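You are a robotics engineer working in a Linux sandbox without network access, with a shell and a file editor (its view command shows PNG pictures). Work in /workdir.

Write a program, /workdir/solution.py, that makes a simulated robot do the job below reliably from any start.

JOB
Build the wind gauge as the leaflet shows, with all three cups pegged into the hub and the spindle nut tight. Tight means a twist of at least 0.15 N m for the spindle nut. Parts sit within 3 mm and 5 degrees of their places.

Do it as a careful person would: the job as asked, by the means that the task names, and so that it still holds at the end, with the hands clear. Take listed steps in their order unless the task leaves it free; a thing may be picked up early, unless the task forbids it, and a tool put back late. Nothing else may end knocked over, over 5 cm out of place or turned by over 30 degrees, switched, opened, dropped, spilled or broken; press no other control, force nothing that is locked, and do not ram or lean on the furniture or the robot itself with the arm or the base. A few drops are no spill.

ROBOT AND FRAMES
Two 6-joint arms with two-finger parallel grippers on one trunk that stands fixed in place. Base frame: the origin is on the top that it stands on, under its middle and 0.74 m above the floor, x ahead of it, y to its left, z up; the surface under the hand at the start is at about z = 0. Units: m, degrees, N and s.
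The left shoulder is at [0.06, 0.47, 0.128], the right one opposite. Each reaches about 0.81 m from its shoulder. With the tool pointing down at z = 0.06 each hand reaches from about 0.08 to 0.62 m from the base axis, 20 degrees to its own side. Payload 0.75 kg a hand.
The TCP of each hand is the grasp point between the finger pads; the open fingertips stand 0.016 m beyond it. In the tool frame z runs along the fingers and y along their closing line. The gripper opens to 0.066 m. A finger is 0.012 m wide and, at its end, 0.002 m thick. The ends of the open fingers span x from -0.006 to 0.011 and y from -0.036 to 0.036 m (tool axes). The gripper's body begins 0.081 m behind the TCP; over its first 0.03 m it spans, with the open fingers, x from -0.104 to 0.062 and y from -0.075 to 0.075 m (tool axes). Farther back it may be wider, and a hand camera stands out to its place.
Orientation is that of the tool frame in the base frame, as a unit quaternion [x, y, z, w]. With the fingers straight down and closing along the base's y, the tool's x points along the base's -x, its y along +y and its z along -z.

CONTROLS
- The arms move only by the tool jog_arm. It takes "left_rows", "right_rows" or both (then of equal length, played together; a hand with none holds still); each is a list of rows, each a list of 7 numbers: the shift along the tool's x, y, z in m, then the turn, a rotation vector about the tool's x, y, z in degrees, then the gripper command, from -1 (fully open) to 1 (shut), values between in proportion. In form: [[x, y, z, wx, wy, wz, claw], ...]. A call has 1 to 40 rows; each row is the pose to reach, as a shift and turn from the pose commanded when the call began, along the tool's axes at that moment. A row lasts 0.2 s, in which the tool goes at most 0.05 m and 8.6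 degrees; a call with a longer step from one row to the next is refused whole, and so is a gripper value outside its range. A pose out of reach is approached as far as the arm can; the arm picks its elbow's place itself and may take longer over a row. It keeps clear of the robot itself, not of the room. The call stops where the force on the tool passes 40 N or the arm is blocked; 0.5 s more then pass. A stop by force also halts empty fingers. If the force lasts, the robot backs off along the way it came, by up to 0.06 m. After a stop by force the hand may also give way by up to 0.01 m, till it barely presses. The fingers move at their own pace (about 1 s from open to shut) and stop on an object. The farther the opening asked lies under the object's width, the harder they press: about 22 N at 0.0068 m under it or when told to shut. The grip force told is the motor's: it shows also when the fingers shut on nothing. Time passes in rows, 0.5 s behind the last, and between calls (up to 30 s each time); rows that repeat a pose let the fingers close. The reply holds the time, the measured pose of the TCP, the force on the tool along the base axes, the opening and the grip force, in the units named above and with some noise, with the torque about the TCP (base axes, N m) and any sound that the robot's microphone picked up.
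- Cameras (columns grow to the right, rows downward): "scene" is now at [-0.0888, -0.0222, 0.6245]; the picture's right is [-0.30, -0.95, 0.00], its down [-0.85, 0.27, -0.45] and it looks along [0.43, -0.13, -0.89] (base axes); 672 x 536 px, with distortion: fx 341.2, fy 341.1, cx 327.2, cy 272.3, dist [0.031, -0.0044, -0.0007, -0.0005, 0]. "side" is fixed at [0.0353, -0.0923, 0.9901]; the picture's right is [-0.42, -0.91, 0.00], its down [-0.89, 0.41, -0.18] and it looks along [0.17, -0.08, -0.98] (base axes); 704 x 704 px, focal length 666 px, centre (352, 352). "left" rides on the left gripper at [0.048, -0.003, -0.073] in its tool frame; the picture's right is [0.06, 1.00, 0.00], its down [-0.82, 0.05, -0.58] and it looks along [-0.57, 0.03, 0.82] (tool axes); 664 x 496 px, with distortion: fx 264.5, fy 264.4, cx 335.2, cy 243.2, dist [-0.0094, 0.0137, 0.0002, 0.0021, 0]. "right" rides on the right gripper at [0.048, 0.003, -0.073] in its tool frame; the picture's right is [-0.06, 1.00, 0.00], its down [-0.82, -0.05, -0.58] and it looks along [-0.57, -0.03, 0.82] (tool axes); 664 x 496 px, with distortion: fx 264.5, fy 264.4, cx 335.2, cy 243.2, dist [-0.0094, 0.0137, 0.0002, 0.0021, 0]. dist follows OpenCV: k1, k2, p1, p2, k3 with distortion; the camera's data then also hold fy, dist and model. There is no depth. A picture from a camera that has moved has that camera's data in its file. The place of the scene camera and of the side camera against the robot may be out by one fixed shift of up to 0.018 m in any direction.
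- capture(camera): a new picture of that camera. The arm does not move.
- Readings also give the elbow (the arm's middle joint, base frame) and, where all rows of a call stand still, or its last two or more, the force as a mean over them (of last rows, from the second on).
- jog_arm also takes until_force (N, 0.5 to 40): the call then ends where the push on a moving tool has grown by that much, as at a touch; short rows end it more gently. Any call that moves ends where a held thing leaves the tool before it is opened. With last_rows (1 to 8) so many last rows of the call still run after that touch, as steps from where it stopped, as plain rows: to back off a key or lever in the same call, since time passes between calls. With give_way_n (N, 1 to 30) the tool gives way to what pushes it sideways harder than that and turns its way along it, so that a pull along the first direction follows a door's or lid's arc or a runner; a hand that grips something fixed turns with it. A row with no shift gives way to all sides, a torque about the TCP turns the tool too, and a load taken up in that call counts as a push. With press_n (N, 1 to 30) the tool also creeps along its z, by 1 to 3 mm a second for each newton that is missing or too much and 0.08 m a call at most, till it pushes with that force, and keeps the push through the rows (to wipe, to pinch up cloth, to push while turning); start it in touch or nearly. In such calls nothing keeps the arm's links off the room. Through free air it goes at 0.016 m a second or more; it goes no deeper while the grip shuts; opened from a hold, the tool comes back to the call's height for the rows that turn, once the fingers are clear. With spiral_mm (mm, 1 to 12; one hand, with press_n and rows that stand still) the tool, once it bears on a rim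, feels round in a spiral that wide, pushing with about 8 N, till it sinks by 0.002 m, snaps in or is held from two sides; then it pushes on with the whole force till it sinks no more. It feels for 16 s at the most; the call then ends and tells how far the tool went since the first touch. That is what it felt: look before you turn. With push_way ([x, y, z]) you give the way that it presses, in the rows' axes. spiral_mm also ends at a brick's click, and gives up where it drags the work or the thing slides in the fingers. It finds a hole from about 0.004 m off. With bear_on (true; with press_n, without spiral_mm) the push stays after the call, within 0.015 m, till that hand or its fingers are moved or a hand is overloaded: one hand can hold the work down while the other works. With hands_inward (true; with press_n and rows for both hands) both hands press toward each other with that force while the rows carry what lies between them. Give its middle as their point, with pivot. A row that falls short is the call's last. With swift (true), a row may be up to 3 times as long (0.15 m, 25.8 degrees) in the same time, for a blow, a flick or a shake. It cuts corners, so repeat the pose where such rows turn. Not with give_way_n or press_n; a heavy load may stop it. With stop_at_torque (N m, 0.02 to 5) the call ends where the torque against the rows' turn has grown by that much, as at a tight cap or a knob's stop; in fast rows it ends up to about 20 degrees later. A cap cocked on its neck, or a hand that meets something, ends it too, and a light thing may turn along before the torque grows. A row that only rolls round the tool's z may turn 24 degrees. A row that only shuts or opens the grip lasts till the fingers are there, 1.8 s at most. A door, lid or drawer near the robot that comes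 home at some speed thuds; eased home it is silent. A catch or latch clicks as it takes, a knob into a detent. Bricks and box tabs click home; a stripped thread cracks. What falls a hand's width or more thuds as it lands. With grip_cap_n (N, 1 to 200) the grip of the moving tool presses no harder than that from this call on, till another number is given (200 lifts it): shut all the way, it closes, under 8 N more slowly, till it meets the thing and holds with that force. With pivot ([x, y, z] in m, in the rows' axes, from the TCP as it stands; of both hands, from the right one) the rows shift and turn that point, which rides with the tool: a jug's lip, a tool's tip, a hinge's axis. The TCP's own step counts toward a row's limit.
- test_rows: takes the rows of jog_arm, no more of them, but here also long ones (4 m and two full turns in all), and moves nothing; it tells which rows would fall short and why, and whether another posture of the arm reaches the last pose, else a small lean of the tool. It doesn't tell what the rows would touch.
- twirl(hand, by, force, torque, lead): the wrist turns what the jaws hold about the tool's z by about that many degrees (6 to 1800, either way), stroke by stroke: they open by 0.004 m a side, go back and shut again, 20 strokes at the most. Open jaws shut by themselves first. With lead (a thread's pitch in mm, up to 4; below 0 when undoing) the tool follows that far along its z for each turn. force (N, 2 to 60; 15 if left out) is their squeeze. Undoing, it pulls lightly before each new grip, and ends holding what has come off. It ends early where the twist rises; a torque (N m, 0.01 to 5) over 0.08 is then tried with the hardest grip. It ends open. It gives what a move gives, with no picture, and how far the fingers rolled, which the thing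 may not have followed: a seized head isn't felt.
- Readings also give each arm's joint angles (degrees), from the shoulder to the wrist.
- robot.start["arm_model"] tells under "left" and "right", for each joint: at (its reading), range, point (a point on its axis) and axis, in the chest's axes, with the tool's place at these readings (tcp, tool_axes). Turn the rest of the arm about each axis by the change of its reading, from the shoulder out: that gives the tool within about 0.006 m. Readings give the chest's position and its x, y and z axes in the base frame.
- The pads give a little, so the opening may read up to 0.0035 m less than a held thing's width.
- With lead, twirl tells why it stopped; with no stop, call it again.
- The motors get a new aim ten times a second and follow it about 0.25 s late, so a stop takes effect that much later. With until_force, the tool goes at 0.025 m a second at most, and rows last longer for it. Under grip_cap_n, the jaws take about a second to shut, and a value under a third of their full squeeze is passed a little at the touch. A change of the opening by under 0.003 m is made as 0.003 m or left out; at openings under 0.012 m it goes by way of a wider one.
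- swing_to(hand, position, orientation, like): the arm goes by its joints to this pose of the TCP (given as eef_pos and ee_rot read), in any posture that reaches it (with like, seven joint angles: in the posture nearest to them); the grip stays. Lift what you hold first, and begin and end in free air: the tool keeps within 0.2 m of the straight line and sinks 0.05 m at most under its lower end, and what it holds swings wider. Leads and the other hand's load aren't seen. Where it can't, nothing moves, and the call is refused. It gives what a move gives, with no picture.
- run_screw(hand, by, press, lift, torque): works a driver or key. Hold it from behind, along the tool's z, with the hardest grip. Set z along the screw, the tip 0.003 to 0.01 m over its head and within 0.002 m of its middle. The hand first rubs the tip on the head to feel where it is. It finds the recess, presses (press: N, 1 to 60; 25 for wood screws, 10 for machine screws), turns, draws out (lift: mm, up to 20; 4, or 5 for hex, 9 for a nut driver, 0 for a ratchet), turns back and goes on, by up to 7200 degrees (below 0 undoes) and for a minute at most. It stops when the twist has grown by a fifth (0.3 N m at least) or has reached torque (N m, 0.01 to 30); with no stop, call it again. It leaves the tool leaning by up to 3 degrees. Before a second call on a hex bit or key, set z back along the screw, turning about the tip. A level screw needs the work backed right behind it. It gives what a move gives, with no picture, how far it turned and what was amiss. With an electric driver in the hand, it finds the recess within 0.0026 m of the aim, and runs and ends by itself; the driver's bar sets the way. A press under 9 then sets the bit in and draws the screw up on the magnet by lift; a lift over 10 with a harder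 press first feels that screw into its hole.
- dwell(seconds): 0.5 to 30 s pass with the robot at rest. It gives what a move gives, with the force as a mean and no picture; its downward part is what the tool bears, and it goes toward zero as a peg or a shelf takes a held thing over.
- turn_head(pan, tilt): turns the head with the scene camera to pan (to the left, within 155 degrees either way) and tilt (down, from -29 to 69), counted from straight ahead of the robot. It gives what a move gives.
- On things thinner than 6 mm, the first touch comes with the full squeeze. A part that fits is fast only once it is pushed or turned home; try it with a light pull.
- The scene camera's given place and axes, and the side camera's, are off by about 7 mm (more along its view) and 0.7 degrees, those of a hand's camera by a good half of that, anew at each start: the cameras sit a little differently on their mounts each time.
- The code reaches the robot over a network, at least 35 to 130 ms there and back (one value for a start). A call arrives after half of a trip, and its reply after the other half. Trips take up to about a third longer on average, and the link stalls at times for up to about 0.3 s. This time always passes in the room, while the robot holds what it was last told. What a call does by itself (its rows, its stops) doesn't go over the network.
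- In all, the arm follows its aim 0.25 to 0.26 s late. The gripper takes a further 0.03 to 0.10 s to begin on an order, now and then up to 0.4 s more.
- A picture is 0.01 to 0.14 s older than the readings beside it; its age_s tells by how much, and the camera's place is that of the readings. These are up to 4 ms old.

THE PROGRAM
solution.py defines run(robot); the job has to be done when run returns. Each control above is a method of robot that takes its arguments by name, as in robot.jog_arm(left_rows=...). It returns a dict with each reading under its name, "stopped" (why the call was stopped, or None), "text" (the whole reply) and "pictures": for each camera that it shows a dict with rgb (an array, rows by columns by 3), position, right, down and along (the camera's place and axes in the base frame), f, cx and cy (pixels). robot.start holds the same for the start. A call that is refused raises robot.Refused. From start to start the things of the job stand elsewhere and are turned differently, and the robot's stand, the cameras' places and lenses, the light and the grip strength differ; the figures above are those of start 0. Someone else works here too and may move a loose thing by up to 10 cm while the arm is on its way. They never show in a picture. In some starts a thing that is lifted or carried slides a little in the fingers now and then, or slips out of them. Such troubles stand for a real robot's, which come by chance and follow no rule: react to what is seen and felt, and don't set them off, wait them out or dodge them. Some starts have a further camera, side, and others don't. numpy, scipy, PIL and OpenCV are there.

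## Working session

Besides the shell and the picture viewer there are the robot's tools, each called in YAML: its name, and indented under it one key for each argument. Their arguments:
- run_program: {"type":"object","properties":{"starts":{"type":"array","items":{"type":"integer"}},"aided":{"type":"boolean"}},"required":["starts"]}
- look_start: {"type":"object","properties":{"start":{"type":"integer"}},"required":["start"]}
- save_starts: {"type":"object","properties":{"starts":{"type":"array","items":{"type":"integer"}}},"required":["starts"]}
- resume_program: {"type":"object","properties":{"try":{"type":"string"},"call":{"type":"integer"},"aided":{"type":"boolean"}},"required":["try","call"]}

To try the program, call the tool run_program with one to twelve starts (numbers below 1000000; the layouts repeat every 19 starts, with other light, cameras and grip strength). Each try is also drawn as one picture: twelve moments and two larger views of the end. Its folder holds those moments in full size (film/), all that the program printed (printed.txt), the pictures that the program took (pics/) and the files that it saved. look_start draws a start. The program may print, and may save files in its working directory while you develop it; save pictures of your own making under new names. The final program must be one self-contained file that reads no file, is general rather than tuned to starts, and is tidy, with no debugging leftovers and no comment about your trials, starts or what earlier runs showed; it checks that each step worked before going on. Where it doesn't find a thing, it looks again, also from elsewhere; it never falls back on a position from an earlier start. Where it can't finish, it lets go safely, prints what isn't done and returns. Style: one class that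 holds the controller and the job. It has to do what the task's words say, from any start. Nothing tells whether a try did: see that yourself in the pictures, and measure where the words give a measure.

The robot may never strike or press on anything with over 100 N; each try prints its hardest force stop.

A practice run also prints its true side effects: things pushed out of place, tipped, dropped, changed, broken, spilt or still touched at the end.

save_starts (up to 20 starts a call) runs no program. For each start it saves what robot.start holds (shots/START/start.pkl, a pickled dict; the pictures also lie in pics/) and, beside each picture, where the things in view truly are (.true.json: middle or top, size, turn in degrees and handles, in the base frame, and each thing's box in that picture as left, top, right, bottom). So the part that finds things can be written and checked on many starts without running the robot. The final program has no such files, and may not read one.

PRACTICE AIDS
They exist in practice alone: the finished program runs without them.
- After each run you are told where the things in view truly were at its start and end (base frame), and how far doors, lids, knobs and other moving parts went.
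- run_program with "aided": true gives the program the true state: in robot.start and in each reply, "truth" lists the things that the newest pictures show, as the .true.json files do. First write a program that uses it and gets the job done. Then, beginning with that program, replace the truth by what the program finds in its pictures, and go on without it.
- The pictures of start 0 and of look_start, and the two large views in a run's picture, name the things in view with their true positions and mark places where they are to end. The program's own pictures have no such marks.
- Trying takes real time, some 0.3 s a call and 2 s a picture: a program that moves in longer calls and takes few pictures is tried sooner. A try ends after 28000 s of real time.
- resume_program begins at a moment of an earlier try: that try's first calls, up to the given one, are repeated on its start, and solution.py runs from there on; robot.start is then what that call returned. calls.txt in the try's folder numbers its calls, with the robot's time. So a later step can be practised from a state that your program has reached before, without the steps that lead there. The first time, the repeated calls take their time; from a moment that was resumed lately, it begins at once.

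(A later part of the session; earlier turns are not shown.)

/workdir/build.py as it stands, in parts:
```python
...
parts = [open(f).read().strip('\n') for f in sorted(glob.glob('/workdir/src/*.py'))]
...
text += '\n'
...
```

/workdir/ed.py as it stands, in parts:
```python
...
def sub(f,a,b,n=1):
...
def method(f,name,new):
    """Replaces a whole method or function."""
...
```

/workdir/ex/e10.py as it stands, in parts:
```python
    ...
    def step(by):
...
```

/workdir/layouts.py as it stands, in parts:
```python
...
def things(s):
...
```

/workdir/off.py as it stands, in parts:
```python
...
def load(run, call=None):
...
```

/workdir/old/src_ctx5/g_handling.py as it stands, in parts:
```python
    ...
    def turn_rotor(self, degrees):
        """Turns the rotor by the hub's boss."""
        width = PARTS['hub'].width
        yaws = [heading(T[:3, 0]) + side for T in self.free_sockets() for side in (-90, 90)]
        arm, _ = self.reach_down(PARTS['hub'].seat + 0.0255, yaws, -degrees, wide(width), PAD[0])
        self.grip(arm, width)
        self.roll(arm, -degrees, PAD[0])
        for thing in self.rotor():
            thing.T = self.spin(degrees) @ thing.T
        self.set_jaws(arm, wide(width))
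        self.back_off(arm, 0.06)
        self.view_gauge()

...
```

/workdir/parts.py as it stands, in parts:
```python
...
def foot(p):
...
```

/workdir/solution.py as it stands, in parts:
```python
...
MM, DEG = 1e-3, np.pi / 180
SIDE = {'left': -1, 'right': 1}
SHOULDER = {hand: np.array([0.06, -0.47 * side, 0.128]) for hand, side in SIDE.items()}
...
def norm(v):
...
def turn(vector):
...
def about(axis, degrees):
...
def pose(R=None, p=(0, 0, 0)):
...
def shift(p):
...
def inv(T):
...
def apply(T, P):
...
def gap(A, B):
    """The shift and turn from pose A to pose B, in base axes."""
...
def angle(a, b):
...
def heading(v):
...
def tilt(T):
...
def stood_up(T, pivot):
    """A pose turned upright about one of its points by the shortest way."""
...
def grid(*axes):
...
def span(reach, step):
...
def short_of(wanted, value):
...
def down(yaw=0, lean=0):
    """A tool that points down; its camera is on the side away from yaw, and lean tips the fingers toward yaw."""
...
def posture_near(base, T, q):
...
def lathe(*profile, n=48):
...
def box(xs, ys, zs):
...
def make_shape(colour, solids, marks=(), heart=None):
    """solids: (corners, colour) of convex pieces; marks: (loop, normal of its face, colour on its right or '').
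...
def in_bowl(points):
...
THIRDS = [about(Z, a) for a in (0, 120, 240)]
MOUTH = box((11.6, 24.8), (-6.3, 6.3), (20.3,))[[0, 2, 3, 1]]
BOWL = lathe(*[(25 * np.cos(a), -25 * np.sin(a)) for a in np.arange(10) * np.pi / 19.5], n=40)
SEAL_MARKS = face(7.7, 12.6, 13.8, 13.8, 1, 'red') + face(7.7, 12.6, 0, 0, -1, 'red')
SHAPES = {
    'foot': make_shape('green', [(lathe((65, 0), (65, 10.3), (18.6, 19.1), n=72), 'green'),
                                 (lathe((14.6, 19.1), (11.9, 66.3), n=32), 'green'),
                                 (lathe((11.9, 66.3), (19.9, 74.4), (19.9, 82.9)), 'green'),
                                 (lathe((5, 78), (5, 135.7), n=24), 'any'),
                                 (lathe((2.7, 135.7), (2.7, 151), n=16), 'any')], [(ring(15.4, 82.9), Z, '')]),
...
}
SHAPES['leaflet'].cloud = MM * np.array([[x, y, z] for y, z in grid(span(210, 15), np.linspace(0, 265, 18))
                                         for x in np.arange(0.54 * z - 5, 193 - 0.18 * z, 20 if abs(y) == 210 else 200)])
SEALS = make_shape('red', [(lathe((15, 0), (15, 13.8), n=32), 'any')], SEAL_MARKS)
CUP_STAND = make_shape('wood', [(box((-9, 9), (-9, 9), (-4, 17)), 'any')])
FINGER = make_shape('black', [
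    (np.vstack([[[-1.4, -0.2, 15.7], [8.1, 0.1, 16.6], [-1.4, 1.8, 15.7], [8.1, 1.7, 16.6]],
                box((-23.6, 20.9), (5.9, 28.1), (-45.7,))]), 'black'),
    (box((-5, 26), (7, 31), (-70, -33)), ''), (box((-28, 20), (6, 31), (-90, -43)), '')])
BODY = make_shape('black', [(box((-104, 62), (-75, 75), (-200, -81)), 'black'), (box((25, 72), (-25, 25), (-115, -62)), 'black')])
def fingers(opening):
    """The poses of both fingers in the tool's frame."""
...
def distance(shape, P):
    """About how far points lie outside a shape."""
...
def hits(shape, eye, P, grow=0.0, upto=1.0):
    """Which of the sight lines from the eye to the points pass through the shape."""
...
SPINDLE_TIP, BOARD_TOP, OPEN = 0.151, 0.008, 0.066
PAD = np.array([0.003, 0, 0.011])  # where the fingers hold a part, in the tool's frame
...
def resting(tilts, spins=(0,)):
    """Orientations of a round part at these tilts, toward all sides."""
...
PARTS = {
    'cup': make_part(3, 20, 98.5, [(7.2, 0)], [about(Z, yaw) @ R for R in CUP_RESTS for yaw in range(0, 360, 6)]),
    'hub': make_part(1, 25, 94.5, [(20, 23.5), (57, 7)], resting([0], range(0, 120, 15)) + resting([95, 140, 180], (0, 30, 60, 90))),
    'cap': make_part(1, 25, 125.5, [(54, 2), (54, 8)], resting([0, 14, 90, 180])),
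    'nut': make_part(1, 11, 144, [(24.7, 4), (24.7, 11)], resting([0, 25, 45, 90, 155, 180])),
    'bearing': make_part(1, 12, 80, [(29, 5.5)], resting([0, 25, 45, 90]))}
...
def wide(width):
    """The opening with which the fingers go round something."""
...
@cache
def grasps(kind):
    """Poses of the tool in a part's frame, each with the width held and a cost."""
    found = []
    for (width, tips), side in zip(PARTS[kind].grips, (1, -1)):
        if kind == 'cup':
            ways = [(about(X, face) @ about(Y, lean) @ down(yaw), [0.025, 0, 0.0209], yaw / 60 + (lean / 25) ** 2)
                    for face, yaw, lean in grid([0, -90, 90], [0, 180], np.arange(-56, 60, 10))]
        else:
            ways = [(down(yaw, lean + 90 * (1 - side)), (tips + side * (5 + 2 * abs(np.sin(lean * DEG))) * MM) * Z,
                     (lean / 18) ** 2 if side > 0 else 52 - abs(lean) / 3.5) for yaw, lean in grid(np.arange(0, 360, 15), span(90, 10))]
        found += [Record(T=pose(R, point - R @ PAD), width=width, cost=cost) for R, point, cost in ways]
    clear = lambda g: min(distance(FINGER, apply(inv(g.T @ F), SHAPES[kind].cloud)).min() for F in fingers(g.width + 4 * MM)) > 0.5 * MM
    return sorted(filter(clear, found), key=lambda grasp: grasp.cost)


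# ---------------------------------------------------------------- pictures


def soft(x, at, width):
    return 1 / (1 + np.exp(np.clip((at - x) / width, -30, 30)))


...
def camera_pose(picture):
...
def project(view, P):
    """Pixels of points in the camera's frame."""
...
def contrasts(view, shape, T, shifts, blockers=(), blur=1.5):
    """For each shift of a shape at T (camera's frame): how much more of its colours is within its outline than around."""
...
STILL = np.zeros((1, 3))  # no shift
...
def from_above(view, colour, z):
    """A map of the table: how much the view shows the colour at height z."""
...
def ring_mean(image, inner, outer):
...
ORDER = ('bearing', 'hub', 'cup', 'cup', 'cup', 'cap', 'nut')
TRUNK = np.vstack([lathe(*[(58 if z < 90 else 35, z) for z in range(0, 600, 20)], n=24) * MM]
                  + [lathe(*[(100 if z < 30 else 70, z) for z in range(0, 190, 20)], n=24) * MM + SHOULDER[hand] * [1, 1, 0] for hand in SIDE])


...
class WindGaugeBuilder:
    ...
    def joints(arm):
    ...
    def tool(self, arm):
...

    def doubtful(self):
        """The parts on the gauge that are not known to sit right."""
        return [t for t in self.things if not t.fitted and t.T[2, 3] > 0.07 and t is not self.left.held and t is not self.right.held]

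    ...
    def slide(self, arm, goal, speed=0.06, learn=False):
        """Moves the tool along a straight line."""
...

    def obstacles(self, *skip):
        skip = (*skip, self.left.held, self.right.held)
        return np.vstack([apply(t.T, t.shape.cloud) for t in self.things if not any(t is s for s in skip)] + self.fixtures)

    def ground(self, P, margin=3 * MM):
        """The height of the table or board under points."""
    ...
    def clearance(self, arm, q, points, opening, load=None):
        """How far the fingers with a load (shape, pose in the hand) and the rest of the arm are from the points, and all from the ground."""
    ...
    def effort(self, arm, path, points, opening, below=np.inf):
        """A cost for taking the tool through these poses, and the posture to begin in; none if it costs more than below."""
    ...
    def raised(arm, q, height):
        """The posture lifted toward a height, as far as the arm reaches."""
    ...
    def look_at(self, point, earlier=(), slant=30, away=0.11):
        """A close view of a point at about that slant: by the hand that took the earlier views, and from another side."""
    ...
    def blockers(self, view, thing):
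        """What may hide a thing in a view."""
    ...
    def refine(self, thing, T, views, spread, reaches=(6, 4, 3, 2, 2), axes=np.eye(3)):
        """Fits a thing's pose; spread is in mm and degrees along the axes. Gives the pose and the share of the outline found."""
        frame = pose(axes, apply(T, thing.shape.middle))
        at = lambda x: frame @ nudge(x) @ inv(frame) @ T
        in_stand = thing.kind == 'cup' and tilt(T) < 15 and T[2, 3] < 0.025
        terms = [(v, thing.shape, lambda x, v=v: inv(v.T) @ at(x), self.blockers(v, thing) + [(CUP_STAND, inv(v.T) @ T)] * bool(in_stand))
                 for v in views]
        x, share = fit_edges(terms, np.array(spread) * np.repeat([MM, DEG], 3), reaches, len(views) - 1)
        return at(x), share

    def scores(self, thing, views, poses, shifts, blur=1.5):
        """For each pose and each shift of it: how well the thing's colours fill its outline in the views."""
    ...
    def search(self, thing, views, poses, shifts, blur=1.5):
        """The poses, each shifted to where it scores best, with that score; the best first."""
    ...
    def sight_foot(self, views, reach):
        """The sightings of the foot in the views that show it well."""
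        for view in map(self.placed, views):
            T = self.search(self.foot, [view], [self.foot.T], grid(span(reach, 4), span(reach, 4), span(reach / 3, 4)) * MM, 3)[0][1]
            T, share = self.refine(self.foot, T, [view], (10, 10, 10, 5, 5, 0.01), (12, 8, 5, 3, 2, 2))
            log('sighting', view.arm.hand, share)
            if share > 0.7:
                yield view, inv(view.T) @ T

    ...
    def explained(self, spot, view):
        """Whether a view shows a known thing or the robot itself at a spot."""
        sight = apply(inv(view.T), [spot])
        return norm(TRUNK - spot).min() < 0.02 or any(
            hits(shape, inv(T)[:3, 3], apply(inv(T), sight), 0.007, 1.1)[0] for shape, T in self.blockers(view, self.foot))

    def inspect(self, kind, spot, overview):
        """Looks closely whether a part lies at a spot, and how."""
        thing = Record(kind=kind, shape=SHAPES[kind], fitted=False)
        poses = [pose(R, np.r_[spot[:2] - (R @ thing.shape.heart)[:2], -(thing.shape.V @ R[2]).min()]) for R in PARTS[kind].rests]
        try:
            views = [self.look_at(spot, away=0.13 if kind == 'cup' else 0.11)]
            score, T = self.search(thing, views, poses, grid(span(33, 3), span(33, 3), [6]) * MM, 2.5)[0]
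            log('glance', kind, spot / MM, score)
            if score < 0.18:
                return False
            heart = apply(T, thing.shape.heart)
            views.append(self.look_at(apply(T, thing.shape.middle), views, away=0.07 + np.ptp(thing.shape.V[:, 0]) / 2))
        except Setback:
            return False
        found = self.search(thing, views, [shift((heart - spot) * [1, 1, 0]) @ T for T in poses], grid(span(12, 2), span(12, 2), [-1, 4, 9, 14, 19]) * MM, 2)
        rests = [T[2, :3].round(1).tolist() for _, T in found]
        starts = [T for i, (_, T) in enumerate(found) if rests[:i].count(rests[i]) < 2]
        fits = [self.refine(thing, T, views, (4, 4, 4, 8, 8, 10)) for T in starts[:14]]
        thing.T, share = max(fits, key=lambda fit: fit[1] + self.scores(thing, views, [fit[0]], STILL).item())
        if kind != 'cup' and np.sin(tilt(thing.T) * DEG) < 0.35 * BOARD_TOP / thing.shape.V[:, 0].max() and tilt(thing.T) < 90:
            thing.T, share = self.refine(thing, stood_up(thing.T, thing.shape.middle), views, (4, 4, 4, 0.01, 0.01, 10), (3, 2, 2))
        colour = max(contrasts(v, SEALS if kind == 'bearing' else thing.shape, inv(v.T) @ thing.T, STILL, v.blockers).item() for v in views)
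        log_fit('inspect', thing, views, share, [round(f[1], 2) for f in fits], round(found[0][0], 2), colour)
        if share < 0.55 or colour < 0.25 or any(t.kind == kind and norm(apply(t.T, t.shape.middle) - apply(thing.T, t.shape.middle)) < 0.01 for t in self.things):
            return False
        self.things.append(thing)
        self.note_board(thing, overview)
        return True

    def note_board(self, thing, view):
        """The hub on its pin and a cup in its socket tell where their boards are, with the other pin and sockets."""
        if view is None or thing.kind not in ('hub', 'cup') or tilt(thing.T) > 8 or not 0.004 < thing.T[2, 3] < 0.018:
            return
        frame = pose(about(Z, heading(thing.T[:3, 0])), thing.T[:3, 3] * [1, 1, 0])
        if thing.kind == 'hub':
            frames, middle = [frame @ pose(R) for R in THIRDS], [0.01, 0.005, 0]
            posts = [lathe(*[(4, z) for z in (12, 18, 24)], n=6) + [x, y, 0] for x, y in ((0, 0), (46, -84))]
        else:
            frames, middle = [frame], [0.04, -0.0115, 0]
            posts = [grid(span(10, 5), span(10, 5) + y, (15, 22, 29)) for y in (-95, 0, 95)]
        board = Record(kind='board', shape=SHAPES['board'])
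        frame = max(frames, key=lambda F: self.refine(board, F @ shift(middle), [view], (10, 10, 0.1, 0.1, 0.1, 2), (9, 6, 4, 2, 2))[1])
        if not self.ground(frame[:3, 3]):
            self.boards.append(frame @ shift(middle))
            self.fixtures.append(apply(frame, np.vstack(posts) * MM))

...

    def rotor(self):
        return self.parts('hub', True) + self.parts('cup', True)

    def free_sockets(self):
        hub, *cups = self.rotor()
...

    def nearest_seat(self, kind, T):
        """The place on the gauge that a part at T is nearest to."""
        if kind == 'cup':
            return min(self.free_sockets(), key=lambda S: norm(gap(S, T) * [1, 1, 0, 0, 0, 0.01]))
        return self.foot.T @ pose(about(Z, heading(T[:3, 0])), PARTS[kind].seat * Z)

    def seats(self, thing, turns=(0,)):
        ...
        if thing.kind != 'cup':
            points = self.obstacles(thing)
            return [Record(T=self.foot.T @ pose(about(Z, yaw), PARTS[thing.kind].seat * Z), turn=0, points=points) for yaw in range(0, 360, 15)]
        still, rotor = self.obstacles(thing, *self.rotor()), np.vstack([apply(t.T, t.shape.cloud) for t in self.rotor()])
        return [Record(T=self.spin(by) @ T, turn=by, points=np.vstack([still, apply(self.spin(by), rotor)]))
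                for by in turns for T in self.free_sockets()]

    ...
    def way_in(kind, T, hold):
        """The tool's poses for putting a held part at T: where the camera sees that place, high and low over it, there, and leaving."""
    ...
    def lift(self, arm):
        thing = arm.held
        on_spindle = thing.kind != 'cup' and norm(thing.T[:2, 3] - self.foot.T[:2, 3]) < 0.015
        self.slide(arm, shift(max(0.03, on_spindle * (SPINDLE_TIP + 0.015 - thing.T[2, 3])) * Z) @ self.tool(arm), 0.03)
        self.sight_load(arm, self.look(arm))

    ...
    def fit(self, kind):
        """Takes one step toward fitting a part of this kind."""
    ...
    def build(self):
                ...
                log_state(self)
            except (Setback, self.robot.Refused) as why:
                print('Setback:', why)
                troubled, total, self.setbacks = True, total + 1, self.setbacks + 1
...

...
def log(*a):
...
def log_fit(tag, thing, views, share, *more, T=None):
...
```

```bash
cd /workdir && python3 - <<'E'
from ed import *
sub('h', "except (Setback, self.robot.Refused) as why:\n                print('Setback:', why)", "except (Setback, ValueError, self.robot.Refused) as why:\n                print('Setback:', why)")
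E
python3 build.py final && cp solution.py /tmp/before_wrap.py && python3 - <<'E'
import glob, re
for f in sorted(glob.glob('/workdir/src/*.py')):
    for i, l in enumerate(open(f).read().split('\n'), 1):
        if len(l) > 120 and not re.match(r' *log(_\w+)?\(', l): print(f[13], i, l)
E
```

```text
1574 lines
b 73     'hub': make_shape('black', [(lathe((28.9, 0), (28.9, 2.8)), 'black'), (lathe((10.4, 2.8), (10.4, 30.3), n=32), 'black')]
b 76     'cup': make_shape('red', [(np.vstack([box((-6, 6), (-6, 6), (1.4, 24.7)), box((-4.5, 4.5), (-4.5, 4.5), (0,))]), 'red'),
b 84     'leaflet': make_shape('white', [(np.vstack([box((0, 193), (-210, 210), (0,)), box((143,), (-210, 210), (265,))]), 'white')]),
b 87                                          for x in np.arange(0.54 * z - 5, 193 - 0.18 * z, 20 if abs(y) == 210 else 200)])
b 94 BODY = make_shape('black', [(box((-104, 62), (-75, 75), (-200, -81)), 'black'), (box((25, 72), (-25, 25), (-115, -62)), 'black')])
b 133     """Its radius from above, its height on the gauge, (width, height of the fingertips) held from above and below, and how it may lie."""
b 140     'hub': make_part(1, 25, 94.5, [(20, 23.5), (57, 7)], resting([0], range(0, 120, 15)) + resting([95, 140, 180], (0, 30, 60, 90))),
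b 144 RIMS = {kind: PARTS['hub'].seat + 0.0203 if kind == 'cup' else SPINDLE_TIP for kind in PARTS}  # where a part begins to go in
b 158             ways = [(about(X, face) @ about(Y, lean) @ down(yaw), [x * MM, 0, 0.0209], yaw / 60 + (lean / 25) ** 2 + 6 * (x != 25))
b 162                      (lean / 18) ** 2 if side > 0 else 52 - abs(lean) / 3.5) for yaw, lean in grid(np.arange(0, 360, 15), span(90, 10))]
b 164     clear = lambda g: min(distance(FINGER, apply(inv(g.T @ F), SHAPES[kind].cloud)).min() for F in fingers(g.width + 4 * MM)) > 0.5 * MM
c 38     K = np.array([[picture['f'], 0, picture['cx'] - 0.5], [0, picture.get('fy', picture['f']), picture['cy'] - 0.5], [0, 0, 1]])
c 39     return Record(rgb=rgb, T=camera_pose(picture), K=K, dist=np.array(picture.get('dist', np.zeros(5)), float), blockers=[], maps={})
c 84     return Record(P=P, uv=uv, n=n, outer=outer | painted[e], colours=shape.colours[e], shown=ok.sum() / max(whole.sum(), 1))
c 110     A term is (view, shape, pose in the camera's frame as a function of x, blockers). Blur may swell each outline a little,
c 121                 J = [np.sum((project(view, apply(place(x[:n] + 1e-6 * e), line.P)) - line.uv) * line.n, 1) / 1e-6 for e in np.eye(n)]
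c 145     """For each shift of a shape at T (camera's frame): how much more of its colours is within its outline than around."""
c 177     """The places, likeliest first, where a view shows a patch of this colour and size with wood or the foot around it."""
c 178     around = ring_mean(from_above(view, 'wood', z) + from_above(view, 'green', z), 1.3 * radius + 5 * MM, 1.6 * radius + 11 * MM)
d 10                   + [lathe(*[(100 if z < 30 else 70, z) for z in range(0, 190, 20)], n=24) * MM + SHOULDER[hand] * [1, 1, 0] for hand in SIDE])
d 70         return [t for t in self.things if not t.fitted and t.T[2, 3] > 0.07 and t is not self.left.held and t is not self.right.held]
d 97         """Commands the aim outright, in the posture nearest to q; rows only shift it, and a stop or a push displaces it."""
d 109         rows = np.cumsum([0] + [max(norm(step[:3]) / 0.035, norm(step[3:]) / (6.8 * DEG)) for step in map(gap, aims, aims[1:])])
d 173         return np.vstack([apply(t.T, t.shape.cloud) for t in self.things if not any(t is s for s in skip)] + self.fixtures)
d 181         """How far the fingers with a load (shape, pose in the hand) and the rest of the arm are from the points, and all from the ground."""
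d 188         for i, shape, place in [(1, BODY, T)] + [(0, FINGER, T @ F) for F in fingers(opening)] + ([(0, load[0], T @ load[1])] if load else []):
d 196         """A cost for taking the tool through these poses, and the posture to begin in; none if it costs more than below."""
d 221         ways = [[]] + [[self.raised(arm, p, height) for p in ends] for height in (0.14, 0.2, 0.26, 0.33) for ends in ([start], [q], [start, q])]
e 23         """A close view of a point at about that slant: by the hand that took the earlier views, and from another side."""
e 32                 cost += sum(short_of(45, angle(eye - point, v.T[:3, 3] - point)) / 3 + 25 * (v.arm is not arm) for v in earlier)
e 38                 cost += 2 * sum(hits(t.shape, apply(inv(t.T), eye), apply(inv(t.T), aside), 5 * MM, 0.7).sum() for t in self.things)
e 56         """Fits a thing's pose; spread is in mm and degrees along the axes. Gives the pose and the share of the outline found."""
e 60         terms = [(v, thing.shape, lambda x, v=v: inv(v.T) @ at(x), self.blockers(v, thing) + [(CUP_STAND, inv(v.T) @ T)] * bool(in_stand))
e 67         return np.mean([[contrasts(v, thing.shape, inv(v.T) @ T, shifts @ v.T[:3, :3], self.blockers(v, thing), blur) for T in poses]
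e 73         return sorted([(row.max(), shift(shifts[row.argmax()]) @ T) for row, T in zip(scores, poses)], key=lambda f: -f[0])
e 85             view.blockers = [(FINGER, inv(view.T) @ self.tool(arm) @ F) for arm in self.arms.values() for F in fingers(arm.opening)]
e 121         score = sum(contrasts(v, FINGER, inv(arm.mount) @ F, shifts @ arm.mount[:3, :3], blur=3) for v in views for F in fingers(v.opening))
e 129         A sighting is a view and the foot's pose in it; an arm's flaws are its joints' offsets and shifts of its base and camera.
e 153                 q = posture_near(arm.base, pose(R, foot + 0.07 * Z - R @ [-0.035, 0, 0.16]), self.joints(arm) * [1, 1, 1, 0, 1, 1])
e 154                 if q is not None and abs(q[4]) > 12 * DEG and np.all(self.clearance(arm, q, self.obstacles(), OPEN) > [0.035, 0.035, 0.07]):
e 161             T = self.search(self.foot, [view], [self.foot.T], grid(span(reach, 4), span(reach, 4), span(reach / 3, 4)) * MM, 3)[0][1]
e 193         for x, y in ((0.42, -0.1), (0.42, 0.2), (0.2, 0.2), (0.2, -0.1), (0.25, -0.4), (0.42, -0.4), (0.25, -0.6), (0.05, -0.2), (0.05, 0.2)):
e 216             hits(shape, inv(T)[:3, 3], apply(inv(T), sight), 0.007, 1.1)[0] for shape, T in self.blockers(view, self.foot))
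e 221         poses = [pose(R, np.r_[spot[:2] - (R @ thing.shape.heart)[:2], -(thing.shape.V @ R[2]).min()]) for R in PARTS[kind].rests]
e 232         found = self.search(thing, views, [shift((heart - spot) * [1, 1, 0]) @ T for T in poses], grid(span(12, 2), span(12, 2), [-1, 4, 9, 14, 19]) * MM, 2)
e 237         if kind != 'cup' and np.sin(tilt(thing.T) * DEG) < 0.35 * BOARD_TOP / thing.shape.V[:, 0].max() and tilt(thing.T) < 90:
e 238             thing.T, share = self.refine(thing, stood_up(thing.T, thing.shape.middle), views, (4, 4, 4, 0.01, 0.01, 10), (3, 2, 2))
e 239         colour = max(contrasts(v, SEALS if kind == 'bearing' else thing.shape, inv(v.T) @ thing.T, STILL, v.blockers).item() for v in views)
e 241         if share < 0.55 or colour < 0.25 or any(t.kind == kind and norm(apply(t.T, t.shape.middle) - apply(thing.T, t.shape.middle)) < 0.01 for t in self.things):
e 259         frame = max(frames, key=lambda F: self.refine(board, F @ shift(middle), [view], (10, 10, 0.1, 0.1, 0.1, 2), (9, 6, 4, 2, 2))[1])
f 24             return [Record(T=self.foot.T @ pose(about(Z, yaw), PARTS[thing.kind].seat * Z), turn=0, points=points) for yaw in range(0, 360, 15)]
f 25         still, rotor = self.obstacles(thing, *self.rotor()), np.vstack([apply(t.T, t.shape.cloud) for t in self.rotor()])
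f 31         """The tool's poses for putting a held part at T: where the camera sees that place, high and low over it, there, and leaving."""
f 35             return [aside, shift((aside - there)[2, 3] * Z) @ there, shift(0.024 * Z) @ there, there, there @ shift(-0.05 * Z)]
f 44             cost, q = self.effort(arm, self.way_in(kind, shift(MM * Z) @ seat.T, hold), seat.points, wide(PARTS[kind].width), best[0] - extra)
f 59                     found.append(Record(cost=own + more, arm=arm, thing=thing, grasp=grasp, q=q, seat=None, total=np.inf))
f 81         cost = (norm(P - self.tool(arm)[:3, 3] * [1, 1, 0]) + 6 * short_of(size + 0.04, room) + 6 * short_of(0.18 + size, norm(P - self.foot.T[:3, 3]))
f 82                 + 4 * short_of(0.25, reach) + 4 * short_of(reach, 0.48) + 0.4 * (self.ground(P, size + 0.015) != self.ground(P, -size - 0.015)))
g 71                     cost, q = self.effort(arm, [shift(0.06 * Z) @ T, T, T @ shift(-0.05 * Z)], points, wide(arm.opening), best[0] - own)
g 87         """Lowers the held part from that height over the goal, feeling round where it bears on a rim. Tells whether it got there."""
g 152         """Sets a view right against the gauge, and refines the rotor's turn. Gives the move that the gauge seemed to have made."""
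g 229             straight, askew = [seat @ pose(about(Z, yaw)) for yaw in yaws], [seat @ pose(R) for R in resting([10], yaws[::2])]
g 230             shifts = grid([0], [0], np.arange(-8 if kind == 'nut' else 0, (SPINDLE_TIP - PARTS[kind].seat) / MM + 1)) * MM
g 244             thing.fitted = bool(norm(off[:2]) < 3.5 * MM and off[2] < 2.7 * MM and (tilt(thing.T) < 7 or kind in ('bearing', 'nut')))
g 252         """Brings a hand down over the spindle, its fingertips at that height, at one of the yaws from which it can roll on by so much."""
g 256                 path = [pose(down(yaw - a), apply(self.foot.T, (tips + 0.016) * Z)) @ shift(-pivot * X) for a in np.linspace(0, by, 9)]
g 283             width, yaws = PARTS['hub'].width, [heading(T[:3, 0]) + side for T in self.free_sockets() for side in (-90, 90)]
g 289             yaws, sweep = [heading(cup.T[:3, 0]) - 35 * np.sign(degrees) for cup in self.parts('cup', True)], degrees + 25 * np.sign(degrees)
h 10         for thing in [t for t in self.things if t.kind in PARTS and not t.fitted and t is not first and norm(t.T[:2, 3] - self.foot.T[:2, 3]) < 0.3]:
h 38         thing = min(self.parts(kind, False), key=lambda t: norm(t.T[:2, 3] - self.foot.T[:2, 3]) + (tilt(t.T) < 45) + self.whim() / 10)
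```

```bash
cd /workdir && cp -r src old/src_prewrap && cat > wrap1.py <<'E'
from ed import *
# ---- b
sub('b', """    'hub': make_shape('black', [(lathe((28.9, 0), (28.9, 2.8)), 'black'), (lathe((10.4, 2.8), (10.4, 30.3), n=32), 'black')]
                      + [(box((8.4, 26.9), (-9.3, 9.3), (2.8, 20.3)) @ R.T, 'black') for R in THIRDS],
""", """    'hub': make_shape('black', [(lathe((28.9, 0), (28.9, 2.8)), 'black'),
                                (lathe((10.4, 2.8), (10.4, 30.3), n=32), 'black'),
                                *[(box((8.4, 26.9), (-9.3, 9.3), (2.8, 20.3)) @ R.T, 'black') for R in THIRDS]],
""")
sub('b', """    'cup': make_shape('red', [(np.vstack([box((-6, 6), (-6, 6), (1.4, 24.7)), box((-4.5, 4.5), (-4.5, 4.5), (0,))]), 'red'),
                              (box((6, 48.6), (-3.8, 3.8), (17.3, 24.5)), 'red'), (in_bowl(BOWL), 'red')],
""", """    'cup': make_shape('red', [(PEG, 'red'), (box((6, 48.6), (-3.8, 3.8), (17.3, 24.5)), 'red'), (in_bowl(BOWL), 'red')],
""")
sub('b', """    'leaflet': make_shape('white', [(np.vstack([box((0, 193), (-210, 210), (0,)), box((143,), (-210, 210), (265,))]), 'white')]),
""", """    'leaflet': make_shape('white', [(EASEL, 'white')]),
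""")
sub('b', "BOWL = lathe(", """PEG = np.vstack([box((-6, 6), (-6, 6), (1.4, 24.7)), box((-4.5, 4.5), (-4.5, 4.5), (0,))])
EASEL = np.vstack([box((0, 193), (-210, 210), (0,)), box((143,), (-210, 210), (265,))])
BOWL = lathe(""")
sub('b', """SHAPES['leaflet'].cloud = MM * np.array([[x, y, z] for y, z in grid(span(210, 15), np.linspace(0, 265, 18))
                                         for x in np.arange(0.54 * z - 5, 193 - 0.18 * z, 20 if abs(y) == 210 else 200)])
""", """SHAPES['leaflet'].cloud = MM * np.array([
    [x, y, z] for y, z in grid(span(210, 15), np.linspace(0, 265, 18))
    for x in np.arange(0.54 * z - 5, 193 - 0.18 * z, 20 if abs(y) == 210 else 200)])
""")
sub('b', "(-200, -81)), 'black'), (box((25, 72)", "(-200, -81)), 'black'),\n                            (box((25, 72)")
sub('b', '''    """Its radius from above, its height on the gauge, (width, height of the fingertips) held from above and below, and how it may lie."""
''', '''    """A kind of part: its radius from above, its height on the gauge, its grips and the ways it may lie.

    The grips, from above and from below, each give the width held and the height of the fingertips.
    """
''')
sub('b', "[(20, 23.5), (57, 7)], resting([0], range(0, 120, 15))", "[(20, 23.5), (57, 7)],\n                     resting([0], range(0, 120, 15))")
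sub('b', """RIMS = {kind: PARTS['hub'].seat + 0.0203 if kind == 'cup' else SPINDLE_TIP for kind in PARTS}  # where a part begins to go in
""", """RIMS = dict.fromkeys(PARTS, SPINDLE_TIP) | {'cup': PARTS['hub'].seat + 0.0203}  # where a part begins to go in
""")
method('b', 'grasps', '''
@cache
def grasps(kind):
    """Poses of the tool in a part's frame, each with the width held and a cost."""
    def clear(grasp):
        places = [grasp.T @ F for F in fingers(grasp.width + 4 * MM)]
        return all(distance(FINGER, apply(inv(T), SHAPES[kind].cloud)).min() > 0.5 * MM for T in places)

    found = []
    for (width, tips), side in zip(PARTS[kind].grips, (1, -1)):
        if kind == 'cup':
            ways = [(about(X, roll) @ about(Y, lean) @ down(yaw), [x * MM, 0, 0.0209],
                     yaw / 60 + (lean / 25) ** 2 + 6 * (x != 25))
                    for roll, yaw, lean, x in grid([0, -90, 90], [0, 180], np.arange(-56, 60, 10), [25, 15, 37])]
        else:
            ways = [(down(yaw, lean + 90 * (1 - side)), (tips + side * (5 + 2 * abs(np.sin(lean * DEG))) * MM) * Z,
                     (lean / 18) ** 2 if side > 0 else 52 - abs(lean) / 3.5)
                    for yaw, lean in grid(np.arange(0, 360, 15), span(90, 10))]
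        found += [Record(T=pose(R, point - R @ PAD), width=width, cost=cost) for R, point, cost in ways]
    return sorted(filter(clear, found), key=lambda grasp: grasp.cost)
''')
# ---- c
sub('c', """    K = np.array([[picture['f'], 0, picture['cx'] - 0.5], [0, picture.get('fy', picture['f']), picture['cy'] - 0.5], [0, 0, 1]])
    return Record(rgb=rgb, T=camera_pose(picture), K=K, dist=np.array(picture.get('dist', np.zeros(5)), float), blockers=[], maps={})
""", """    fx, fy = picture['f'], picture.get('fy', picture['f'])
    K = np.array([[fx, 0, picture['cx'] - 0.5], [0, fy, picture['cy'] - 0.5], [0, 0, 1]])
    dist = np.array(picture.get('dist', np.zeros(5)), float)
    return Record(rgb=rgb, T=camera_pose(picture), K=K, dist=dist, blockers=[], maps={})
""")
sub('c', "colours=shape.colours[e], shown=", "colours=shape.colours[e],\n                  shown=")
sub('c', """    A term is (view, shape, pose in the camera's frame as a function of x, blockers). Blur may swell each outline a little,
    and each view may be out by about slack pixels. Gives x and the share of the outlines that found an edge.
""", """    A term is (view, shape, pose in the camera's frame as a function of x, blockers). Blur may swell each outline a
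    little, and each view may be out by about slack pixels. Gives x and the share of the outlines that found an edge.
""")
sub('c', """                J = [np.sum((project(view, apply(place(x[:n] + 1e-6 * e), line.P)) - line.uv) * line.n, 1) / 1e-6 for e in np.eye(n)]
""", """                nudged = [project(view, apply(place(x[:n] + 1e-6 * e), line.P)) for e in np.eye(n)]
                J = [np.sum((uv - line.uv) * line.n, 1) / 1e-6 for uv in nudged]
""")
sub('c', """For each shift of a shape at T (camera's frame): how much more of its colours is within its outline than around.""",
         """For each shift of a shape at T (camera's frame): how much more of its colours is in its outline than around.""")
sub('c', """The places, likeliest first, where a view shows a patch of this colour and size with wood or the foot around it.""",
         """The places, likeliest first, where a view shows a patch of this colour and size on wood or on the foot.""")
sub('c', """    around = ring_mean(from_above(view, 'wood', z) + from_above(view, 'green', z), 1.3 * radius + 5 * MM, 1.6 * radius + 11 * MM)
""", """    ground = from_above(view, 'wood', z) + from_above(view, 'green', z)
    around = ring_mean(ground, 1.3 * radius + 5 * MM, 1.6 * radius + 11 * MM)
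""")
# ---- d
sub('d', """TRUNK = np.vstack([lathe(*[(58 if z < 90 else 35, z) for z in range(0, 600, 20)], n=24) * MM]
                  + [lathe(*[(100 if z < 30 else 70, z) for z in range(0, 190, 20)], n=24) * MM + SHOULDER[hand] * [1, 1, 0] for hand in SIDE])
""", """MAST = lathe(*[(58 if z < 90 else 35, z) for z in range(0, 600, 20)], n=24) * MM
ARM_BASE = lathe(*[(100 if z < 30 else 70, z) for z in range(0, 190, 20)], n=24) * MM
TRUNK = np.vstack([MAST] + [ARM_BASE + SHOULDER[hand] * [1, 1, 0] for hand in SIDE])
""")
sub('d', """        return [t for t in self.things if not t.fitted and t.T[2, 3] > 0.07 and t is not self.left.held and t is not self.right.held]
""", """        return [t for t in self.standing() if not t.fitted and t.T[2, 3] > 0.07]
""")
sub('d', """    def doubtful(self):""", '''    def standing(self, *skip):
        """The things that no hand holds, but for those to skip."""
        return [t for t in self.things if not any(t is s for s in (*skip, self.left.held, self.right.held))]

    def doubtful(self):''')
method('d', 'obstacles', '''
    def obstacles(self, *skip):
        return np.vstack([apply(t.T, t.shape.cloud) for t in self.standing(*skip)] + self.fixtures)
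''')
sub('d', """Commands the aim outright, in the posture nearest to q; rows only shift it, and a stop or a push displaces it.""",
         """Commands the aim outright, in the posture nearest to q: rows only shift it, and a push displaces it.""")
sub('d', """        rows = np.cumsum([0] + [max(norm(step[:3]) / 0.035, norm(step[3:]) / (6.8 * DEG)) for step in map(gap, aims, aims[1:])])
""", """        steps = map(gap, aims, aims[1:])
        rows = np.cumsum([0] + [max(norm(step[:3]) / 0.035, norm(step[3:]) / (6.8 * DEG)) for step in steps])
""")
sub('d', '''        """How far the fingers with a load (shape, pose in the hand) and the rest of the arm are from the points, and all from the ground."""
''', '''        """How far the fingers with their load and the rest of the arm are from the points, and all from the ground.

        A load is a shape and its pose in the hand.
        """
''')
sub('d', """        for i, shape, place in [(1, BODY, T)] + [(0, FINGER, T @ F) for F in fingers(opening)] + ([(0, load[0], T @ load[1])] if load else []):
""", """        pieces = [(1, BODY, T)] + [(0, FINGER, T @ F) for F in fingers(opening)]
        if load:
            pieces.append((0, load[0], T @ load[1]))
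        for i, shape, place in pieces:
""")
sub('d', """A cost for taking the tool through these poses, and the posture to begin in; none if it costs more than below.""",
         """The cost of taking the tool through these poses, and the first posture; none unless it costs below that.""")
sub('d', """        ways = [[]] + [[self.raised(arm, p, height) for p in ends] for height in (0.14, 0.2, 0.26, 0.33) for ends in ([start], [q], [start, q])]
""", """        ways = [[]] + [[self.raised(arm, p, height) for p in ends]
                       for height in (0.14, 0.2, 0.26, 0.33) for ends in ([start], [q], [start, q])]
""")
# ---- e
sub('e', """A close view of a point at about that slant: by the hand that took the earlier views, and from another side.""",
         """A close view of a point at about that slant: by the hand that took the earlier views, from another side.""")
sub('e', """                cost += sum(short_of(45, angle(eye - point, v.T[:3, 3] - point)) / 3 + 25 * (v.arm is not arm) for v in earlier)
""", """                for view in earlier:
                    cost += short_of(45, angle(eye - point, view.T[:3, 3] - point)) / 3 + 25 * (view.arm is not arm)
""")
sub('e', """                cost += 2 * sum(hits(t.shape, apply(inv(t.T), eye), apply(inv(t.T), aside), 5 * MM, 0.7).sum() for t in self.things)
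""", """                for t in self.things:
                    cost += 2 * hits(t.shape, apply(inv(t.T), eye), apply(inv(t.T), aside), 5 * MM, 0.7).sum()
""")
sub('e', """Fits a thing's pose; spread is in mm and degrees along the axes. Gives the pose and the share of the outline found.""",
         """Gives a thing's fitted pose and the share of its outline found; spread is in mm and degrees along axes.""")
sub('e', """        in_stand = thing.kind == 'cup' and tilt(T) < 15 and T[2, 3] < 0.025
        terms = [(v, thing.shape, lambda x, v=v: inv(v.T) @ at(x), self.blockers(v, thing) + [(CUP_STAND, inv(v.T) @ T)] * bool(in_stand))
                 for v in views]
""", """        stands = [CUP_STAND] if thing.kind == 'cup' and tilt(T) < 15 and T[2, 3] < 0.025 else []
        terms = [(v, thing.shape, lambda x, v=v: inv(v.T) @ at(x),
                  self.blockers(v, thing) + [(stand, inv(v.T) @ T) for stand in stands]) for v in views]
""")
sub('e', """self.blockers(v, thing), blur) for T in poses]
                        for v in views], axis=0)""", """self.blockers(v, thing), blur)
                         for T in poses] for v in views], axis=0)""")
sub('e', """        return sorted([(row.max(), shift(shifts[row.argmax()]) @ T) for row, T in zip(scores, poses)], key=lambda f: -f[0])
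""", """        found = [(row.max(), shift(shifts[row.argmax()]) @ T) for row, T in zip(scores, poses)]
        return sorted(found, key=lambda f: -f[0])
""")
sub('e', "self.tool(arm) @ F) for arm in self.arms.values() for F in fingers(arm.opening)]", "self.tool(arm) @ F)\n                             for arm in self.arms.values() for F in fingers(arm.opening)]")
sub('e', "blur=3) for v in views for F in fingers(v.opening))", "blur=3)\n                    for v in views for F in fingers(v.opening))")
sub('e', """        A sighting is a view and the foot's pose in it; an arm's flaws are its joints' offsets and shifts of its base and camera.
""", """        A sighting is a view and the foot's pose in it. An arm's flaws are its joints' offsets and the shifts of its
        base and its camera.
""")
sub('e', """                q = posture_near(arm.base, pose(R, foot + 0.07 * Z - R @ [-0.035, 0, 0.16]), self.joints(arm) * [1, 1, 1, 0, 1, 1])
                if q is not None and abs(q[4]) > 12 * DEG and np.all(self.clearance(arm, q, self.obstacles(), OPEN) > [0.035, 0.035, 0.07]):
""", """                T = pose(R, foot + 0.07 * Z - R @ [-0.035, 0, 0.16])
                q = posture_near(arm.base, T, self.joints(arm) * [1, 1, 1, 0, 1, 1])
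                if q is None or abs(q[4]) <= 12 * DEG:
                    continue
                if np.all(self.clearance(arm, q, self.obstacles(), OPEN) > [0.035, 0.035, 0.07]):
""")
sub('e', """        for view in map(self.placed, views):
            T = self.search(self.foot, [view], [self.foot.T], grid(span(reach, 4), span(reach, 4), span(reach / 3, 4)) * MM, 3)[0][1]
""", """        shifts = grid(span(reach, 4), span(reach, 4), span(reach / 3, 4)) * MM
        for view in map(self.placed, views):
            T = self.search(self.foot, [view], [self.foot.T], shifts, 3)[0][1]
""")
sub('e', "(0.25, -0.4), (0.42, -0.4), (0.25, -0.6)", "(0.25, -0.4), (0.42, -0.4),\n                     (0.25, -0.6)")
sub('e', """        return norm(TRUNK - spot).min() < 0.02 or any(
            hits(shape, inv(T)[:3, 3], apply(inv(T), sight), 0.007, 1.1)[0] for shape, T in self.blockers(view, self.foot))
""", """        return norm(TRUNK - spot).min() < 0.02 or any(hits(shape, inv(T)[:3, 3], apply(inv(T), sight), 0.007, 1.1)[0]
                                                      for shape, T in self.blockers(view, self.foot))
""")
method('e', 'inspect', '''
    def inspect(self, kind, spot, overview):
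        """Looks closely whether a part lies at a spot, and how."""
        shape = SHAPES[kind]
        thing = Record(kind=kind, shape=shape, fitted=False)
        poses = [pose(R, np.r_[spot[:2] - (R @ shape.heart)[:2], -(shape.V @ R[2]).min()]) for R in PARTS[kind].rests]
        try:
            views = [self.look_at(spot, away=0.13 if kind == 'cup' else 0.11)]
            score, T = self.search(thing, views, poses, grid(span(33, 3), span(33, 3), [6]) * MM, 2.5)[0]
            log('glance', kind, spot / MM, score)
            if score < 0.18:
                return False
            views.append(self.look_at(apply(T, shape.middle), views, away=0.07 + np.ptp(shape.V[:, 0]) / 2))
        except Setback:
            return False
        M = shift((apply(T, shape.heart) - spot) * [1, 1, 0])
        thing.T, share = self.fit_lying(thing, views, [M @ T for T in poses])
        painted = SEALS if kind == 'bearing' else shape
        colour = max(contrasts(v, painted, inv(v.T) @ thing.T, STILL, v.blockers).item() for v in views)
        known = any(t.kind == kind and norm(apply(t.T, shape.middle) - apply(thing.T, shape.middle)) < 0.01
                    for t in self.things)
        log_fit('inspect', thing, views, share, colour)
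        if share < 0.55 or colour < 0.25 or known:
            return False
        self.things.append(thing)
        self.note_board(thing, overview)
        return True

    def fit_lying(self, thing, views, poses):
        """Fits a part that lies about as one of the poses. Gives its pose and the share of its outline found."""
        found = self.search(thing, views, poses, grid(span(12, 2), span(12, 2), [-1, 4, 9, 14, 19]) * MM, 2)
        rests = [T[2, :3].round(1).tolist() for _, T in found]
        starts = [T for i, (_, T) in enumerate(found) if rests[:i].count(rests[i]) < 2]
        fits = [self.refine(thing, T, views, (4, 4, 4, 8, 8, 10)) for T in starts[:14]]
        T, share = max(fits, key=lambda fit: fit[1] + self.scores(thing, views, [fit[0]], STILL).item())
        rise = np.sin(tilt(T) * DEG) * thing.shape.V[:, 0].max()
        if thing.kind != 'cup' and tilt(T) < 90 and rise < 0.35 * BOARD_TOP:
            return self.refine(thing, stood_up(T, thing.shape.middle), views, (4, 4, 4, 0.01, 0.01, 10), (3, 2, 2))
        return T, share
''')
sub('e', """        board = Record(kind='board', shape=SHAPES['board'])
        frame = max(frames, key=lambda F: self.refine(board, F @ shift(middle), [view], (10, 10, 0.1, 0.1, 0.1, 2), (9, 6, 4, 2, 2))[1])
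""", """        board, spread = Record(kind='board', shape=SHAPES['board']), (10, 10, 0.1, 0.1, 0.1, 2)
        frame = max(frames, key=lambda F: self.refine(board, F @ shift(middle), [view], spread, (9, 6, 4, 2, 2))[1])
""")
E
python3 wrap1.py && cat > wrap2.py <<'E'
from ed import *
# ---- f
sub('f', """            points = self.obstacles(thing)
            return [Record(T=self.foot.T @ pose(about(Z, yaw), PARTS[thing.kind].seat * Z), turn=0, points=points) for yaw in range(0, 360, 15)]
        still, rotor = self.obstacles(thing, *self.rotor()), np.vstack([apply(t.T, t.shape.cloud) for t in self.rotor()])
""", """            points = self.obstacles(thing)
            return [Record(T=self.on_spindle(thing.kind, yaw), turn=0, points=points) for yaw in range(0, 360, 15)]
        still = self.obstacles(thing, *self.rotor())
        rotor = np.vstack([apply(t.T, t.shape.cloud) for t in self.rotor()])
""")
sub('f', """        return self.foot.T @ pose(about(Z, heading(T[:3, 0])), PARTS[kind].seat * Z)
""", """        return self.on_spindle(kind, heading(T[:3, 0]))
""")
sub('f', """    def free_sockets(self):""", """    def on_spindle(self, kind, yaw=0):
        return self.foot.T @ pose(about(Z, yaw), PARTS[kind].seat * Z)

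    def free_sockets(self):""")
sub('f', '''        """The tool's poses for putting a held part at T: where the camera sees that place, high and low over it, there, and leaving."""
''', '''        """The tool's poses for putting a held part at T: viewing that place, high and low over it, there, leaving."""
''')
sub('f', """            return [aside, shift((aside - there)[2, 3] * Z) @ there, shift(0.024 * Z) @ there, there, there @ shift(-0.05 * Z)]
""", """            high = shift((aside - there)[2, 3] * Z) @ there
            return [aside, high, shift(0.024 * Z) @ there, there, there @ shift(-0.05 * Z)]
""")
sub('f', """            cost, q = self.effort(arm, self.way_in(kind, shift(MM * Z) @ seat.T, hold), seat.points, wide(PARTS[kind].width), best[0] - extra)
""", """            path = self.way_in(kind, shift(MM * Z) @ seat.T, hold)
            cost, q = self.effort(arm, path, seat.points, wide(PARTS[kind].width), best[0] - extra)
""")
sub('f', "grasp=grasp, q=q, seat=None, total=np.inf))", "grasp=grasp, q=q,\n                                        seat=None, total=np.inf))")
sub('f', """        cost = (norm(P - self.tool(arm)[:3, 3] * [1, 1, 0]) + 6 * short_of(size + 0.04, room) + 6 * short_of(0.18 + size, norm(P - self.foot.T[:3, 3]))
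                + 4 * short_of(0.25, reach) + 4 * short_of(reach, 0.48) + 0.4 * (self.ground(P, size + 0.015) != self.ground(P, -size - 0.015)))
""", """        crowded = short_of(size + 0.04, room) + short_of(0.18 + size, norm(P - self.foot.T[:3, 3]))
        awkward = short_of(0.25, reach) + short_of(reach, 0.48)
        uneven = self.ground(P, size + 0.015) != self.ground(P, -size - 0.015)
        cost = norm(P - self.tool(arm)[:3, 3] * [1, 1, 0]) + 6 * crowded + 4 * awkward + 0.4 * uneven
""")
# ---- g
sub('g', """                    cost, q = self.effort(arm, [shift(0.06 * Z) @ T, T, T @ shift(-0.05 * Z)], points, wide(arm.opening), best[0] - own)
""", """                    path = [shift(0.06 * Z) @ T, T, T @ shift(-0.05 * Z)]
                    cost, q = self.effort(arm, path, points, wide(arm.opening), best[0] - own)
""")
sub('g', """        on_spindle = thing.kind != 'cup' and norm(thing.T[:2, 3] - self.foot.T[:2, 3]) < 0.015
        self.slide(arm, shift(max(0.03, on_spindle * (SPINDLE_TIP + 0.015 - thing.T[2, 3])) * Z) @ self.tool(arm), 0.03)
""", """        threaded = thing.kind != 'cup' and self.off_axis(thing) < 0.015
        height = max(0.03, threaded * (SPINDLE_TIP + 0.015 - thing.T[2, 3]))
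        self.slide(arm, shift(height * Z) @ self.tool(arm), 0.03)
""")
sub('f', """    def rotor(self):""", '''    def off_axis(self, thing):
        return norm(thing.T[:2, 3] - self.foot.T[:2, 3])

    def rotor(self):''')
sub('g', """Lowers the held part from that height over the goal, feeling round where it bears on a rim. Tells whether it got there.""",
         """Lowers the held part from that height over the goal, feeling round on a rim. Tells whether it got there.""")
sub('g', """Sets a view right against the gauge, and refines the rotor's turn. Gives the move that the gauge seemed to have made.""",
         """Sets a view right against the gauge and refines the rotor's turn. Gives the gauge's seeming move.""")
method('g', 'confirm', '''
    def likely_poses(self, kind):
        """How a further part of this kind may sit on the gauge: straight poses, askew ones, and shifts of either."""
        if kind == 'cup':
            seats = self.free_sockets()
            return ([T @ pose(about(Y, droop)) for T in seats for droop in (0, 4)],
                    [T @ pose(about(Y, droop), [0.006, 0, 0.01]) for T in seats for droop in range(10, 130, 10)],
                    grid(span(2, 2), span(2, 2), np.arange(-2, 20, 2)) * MM)
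        yaws = range(0, 120 if kind == 'hub' else 1, 6)
        return ([self.on_spindle(kind, yaw) for yaw in yaws],
                [self.on_spindle(kind) @ pose(R) for R in resting([10], yaws[::2])],
                grid([0], [0], np.arange(-8 if kind == 'nut' else 0, (SPINDLE_TIP - PARTS[kind].seat) / MM + 1)) * MM)

    def confirm(self, kind, views):
        """Looks for a further part of this kind on the gauge, and notes whether it sits right."""
        thing = Record(kind=kind, shape=SHAPES[kind], fitted=False)
        straight, askew, shifts = self.likely_poses(kind)
        found = [self.search(thing, views, straight, some)[0] for some in (shifts, shifts[shifts[:, 2] <= 0])]
        fits = [(*self.refine(thing, T, views, (1, 1, 2, 3, 3, 5), (4, 3, 2, 2)), score) for score, T in found]
        least = max(fit[1] for fit in fits) + 0.1
        if least < 0.85:
            found = self.search(thing, views, askew, shifts)[:12]
            others = [(*self.refine(thing, T, views, (3, 3, 3, 6, 6, 8)), score) for score, T in found]
            log('askew', least - 0.1, max(fit[1] for fit in others))
            fits += [fit for fit in others if fit[1] > least]
        thing.T, share, _ = max(fits, key=lambda fit: fit[1])
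        seat = self.nearest_seat(kind, thing.T)
        off = gap(seat, thing.T)
        log_fit('confirm', thing, views, share, max(f[2] for f in fits), off * U)
        if max(fit[2] for fit in fits) > 0.15 and share > 0.5:
            level = tilt(thing.T) < 7 or kind in ('bearing', 'nut')
            thing.fitted = bool(level and norm(off[:2]) < 3.5 * MM and off[2] < 2.7 * MM)
            if thing.fitted:
                thing.T = shift(off[2] * Z * (kind == 'nut')) @ seat
            self.things.append(thing)
''')
sub('g', '''        """Brings a hand down over the spindle, its fingertips at that height, at one of the yaws from which it can roll on by so much."""
        best, points = (np.inf,), self.obstacles(*self.rotor())
''', '''        """Brings a hand down over the spindle, its tips at that height, at a yaw from which it can roll so far."""
        best, points, point = (np.inf,), self.obstacles(*self.rotor()), apply(self.foot.T, (tips + 0.016) * Z)
''')
sub('g', "path = [pose(down(yaw - a), apply(self.foot.T, (tips + 0.016) * Z)) @", "path = [pose(down(yaw - a), point) @")
sub('g', """            width, yaws = PARTS['hub'].width, [heading(T[:3, 0]) + side for T in self.free_sockets() for side in (-90, 90)]
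""", """            width = PARTS['hub'].width
            yaws = [heading(T[:3, 0]) + side for T in self.free_sockets() for side in (-90, 90)]
""")
sub('g', """            yaws, sweep = [heading(cup.T[:3, 0]) - 35 * np.sign(degrees) for cup in self.parts('cup', True)], degrees + 25 * np.sign(degrees)
""", """            sweep = degrees + 25 * np.sign(degrees)
            yaws = [heading(cup.T[:3, 0]) - 35 * np.sign(degrees) for cup in self.parts('cup', True)]
""")
# ---- h
sub('h', """        for thing in [t for t in self.things if t.kind in PARTS and not t.fitted and t is not first and norm(t.T[:2, 3] - self.foot.T[:2, 3]) < 0.3]:
""", """        for thing in [t for t in self.standing(first) if t.kind in PARTS and not t.fitted and self.off_axis(t) < 0.3]:
""")
sub('h', "key=lambda t: norm(t.T[:2, 3] - self.foot.T[:2, 3]) + (tilt", "key=lambda t: self.off_axis(t) + (tilt")
E
python3 wrap2.py && python3 build.py final && python3 - <<'E'
import ast, builtins, re
s = open('/workdir/solution.py').read()
print([(i, len(l)) for i, l in enumerate(s.split('\n'), 1) if len(l) > 120])
t = ast.parse(s)
# unused names
loads = {n.id for n in ast.walk(t) if isinstance(n, ast.Name) and isinstance(n.ctx, ast.Load)} | {n.attr for n in ast.walk(t) if isinstance(n, ast.Attribute) and isinstance(n.ctx, ast.Load)}
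for n in ast.walk(t):
    if isinstance(n, ast.FunctionDef):
        if n.name not in loads: print('unused def', n.name)
        st = {x.id for x in ast.walk(n) if isinstance(x, ast.Name) and isinstance(x.ctx, ast.Store)} | {a.arg for a in n.args.args}
        ld = {x.id for x in ast.walk(n) if isinstance(x, ast.Name) and isinstance(x.ctx, ast.Load)}
        if st - ld - {'_'}: print('unused in', n.name, st - ld - {'_'})
for n in t.body:
    if isinstance(n, ast.Assign):
        for x in ast.walk(n):
            if isinstance(x, ast.Name) and isinstance(x.ctx, ast.Store) and x.id not in loads: print('unused const', x.id)
stores = {n.id for n in ast.walk(t) if isinstance(n, ast.Name) and isinstance(n.ctx, ast.Store)} | {n.name for n in ast.walk(t) if isinstance(n, (ast.FunctionDef, ast.ClassDef))} | {n.arg for n in ast.walk(t) if isinstance(n, ast.arg)} | {(a.asname or a.name) for n in ast.walk(t) if isinstance(n, (ast.Import, ast.ImportFrom)) for a in n.names} | {n.name for n in ast.walk(t) if isinstance(n, ast.ExceptHandler)}
print('undefined', {n.id for n in ast.walk(t) if isinstance(n, ast.Name)} - stores - set(dir(builtins)))
E
python3 --version
```

```text
1646 lines
[]
unused def run
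unused def __init__
undefined set()
Python 3.13.15
```

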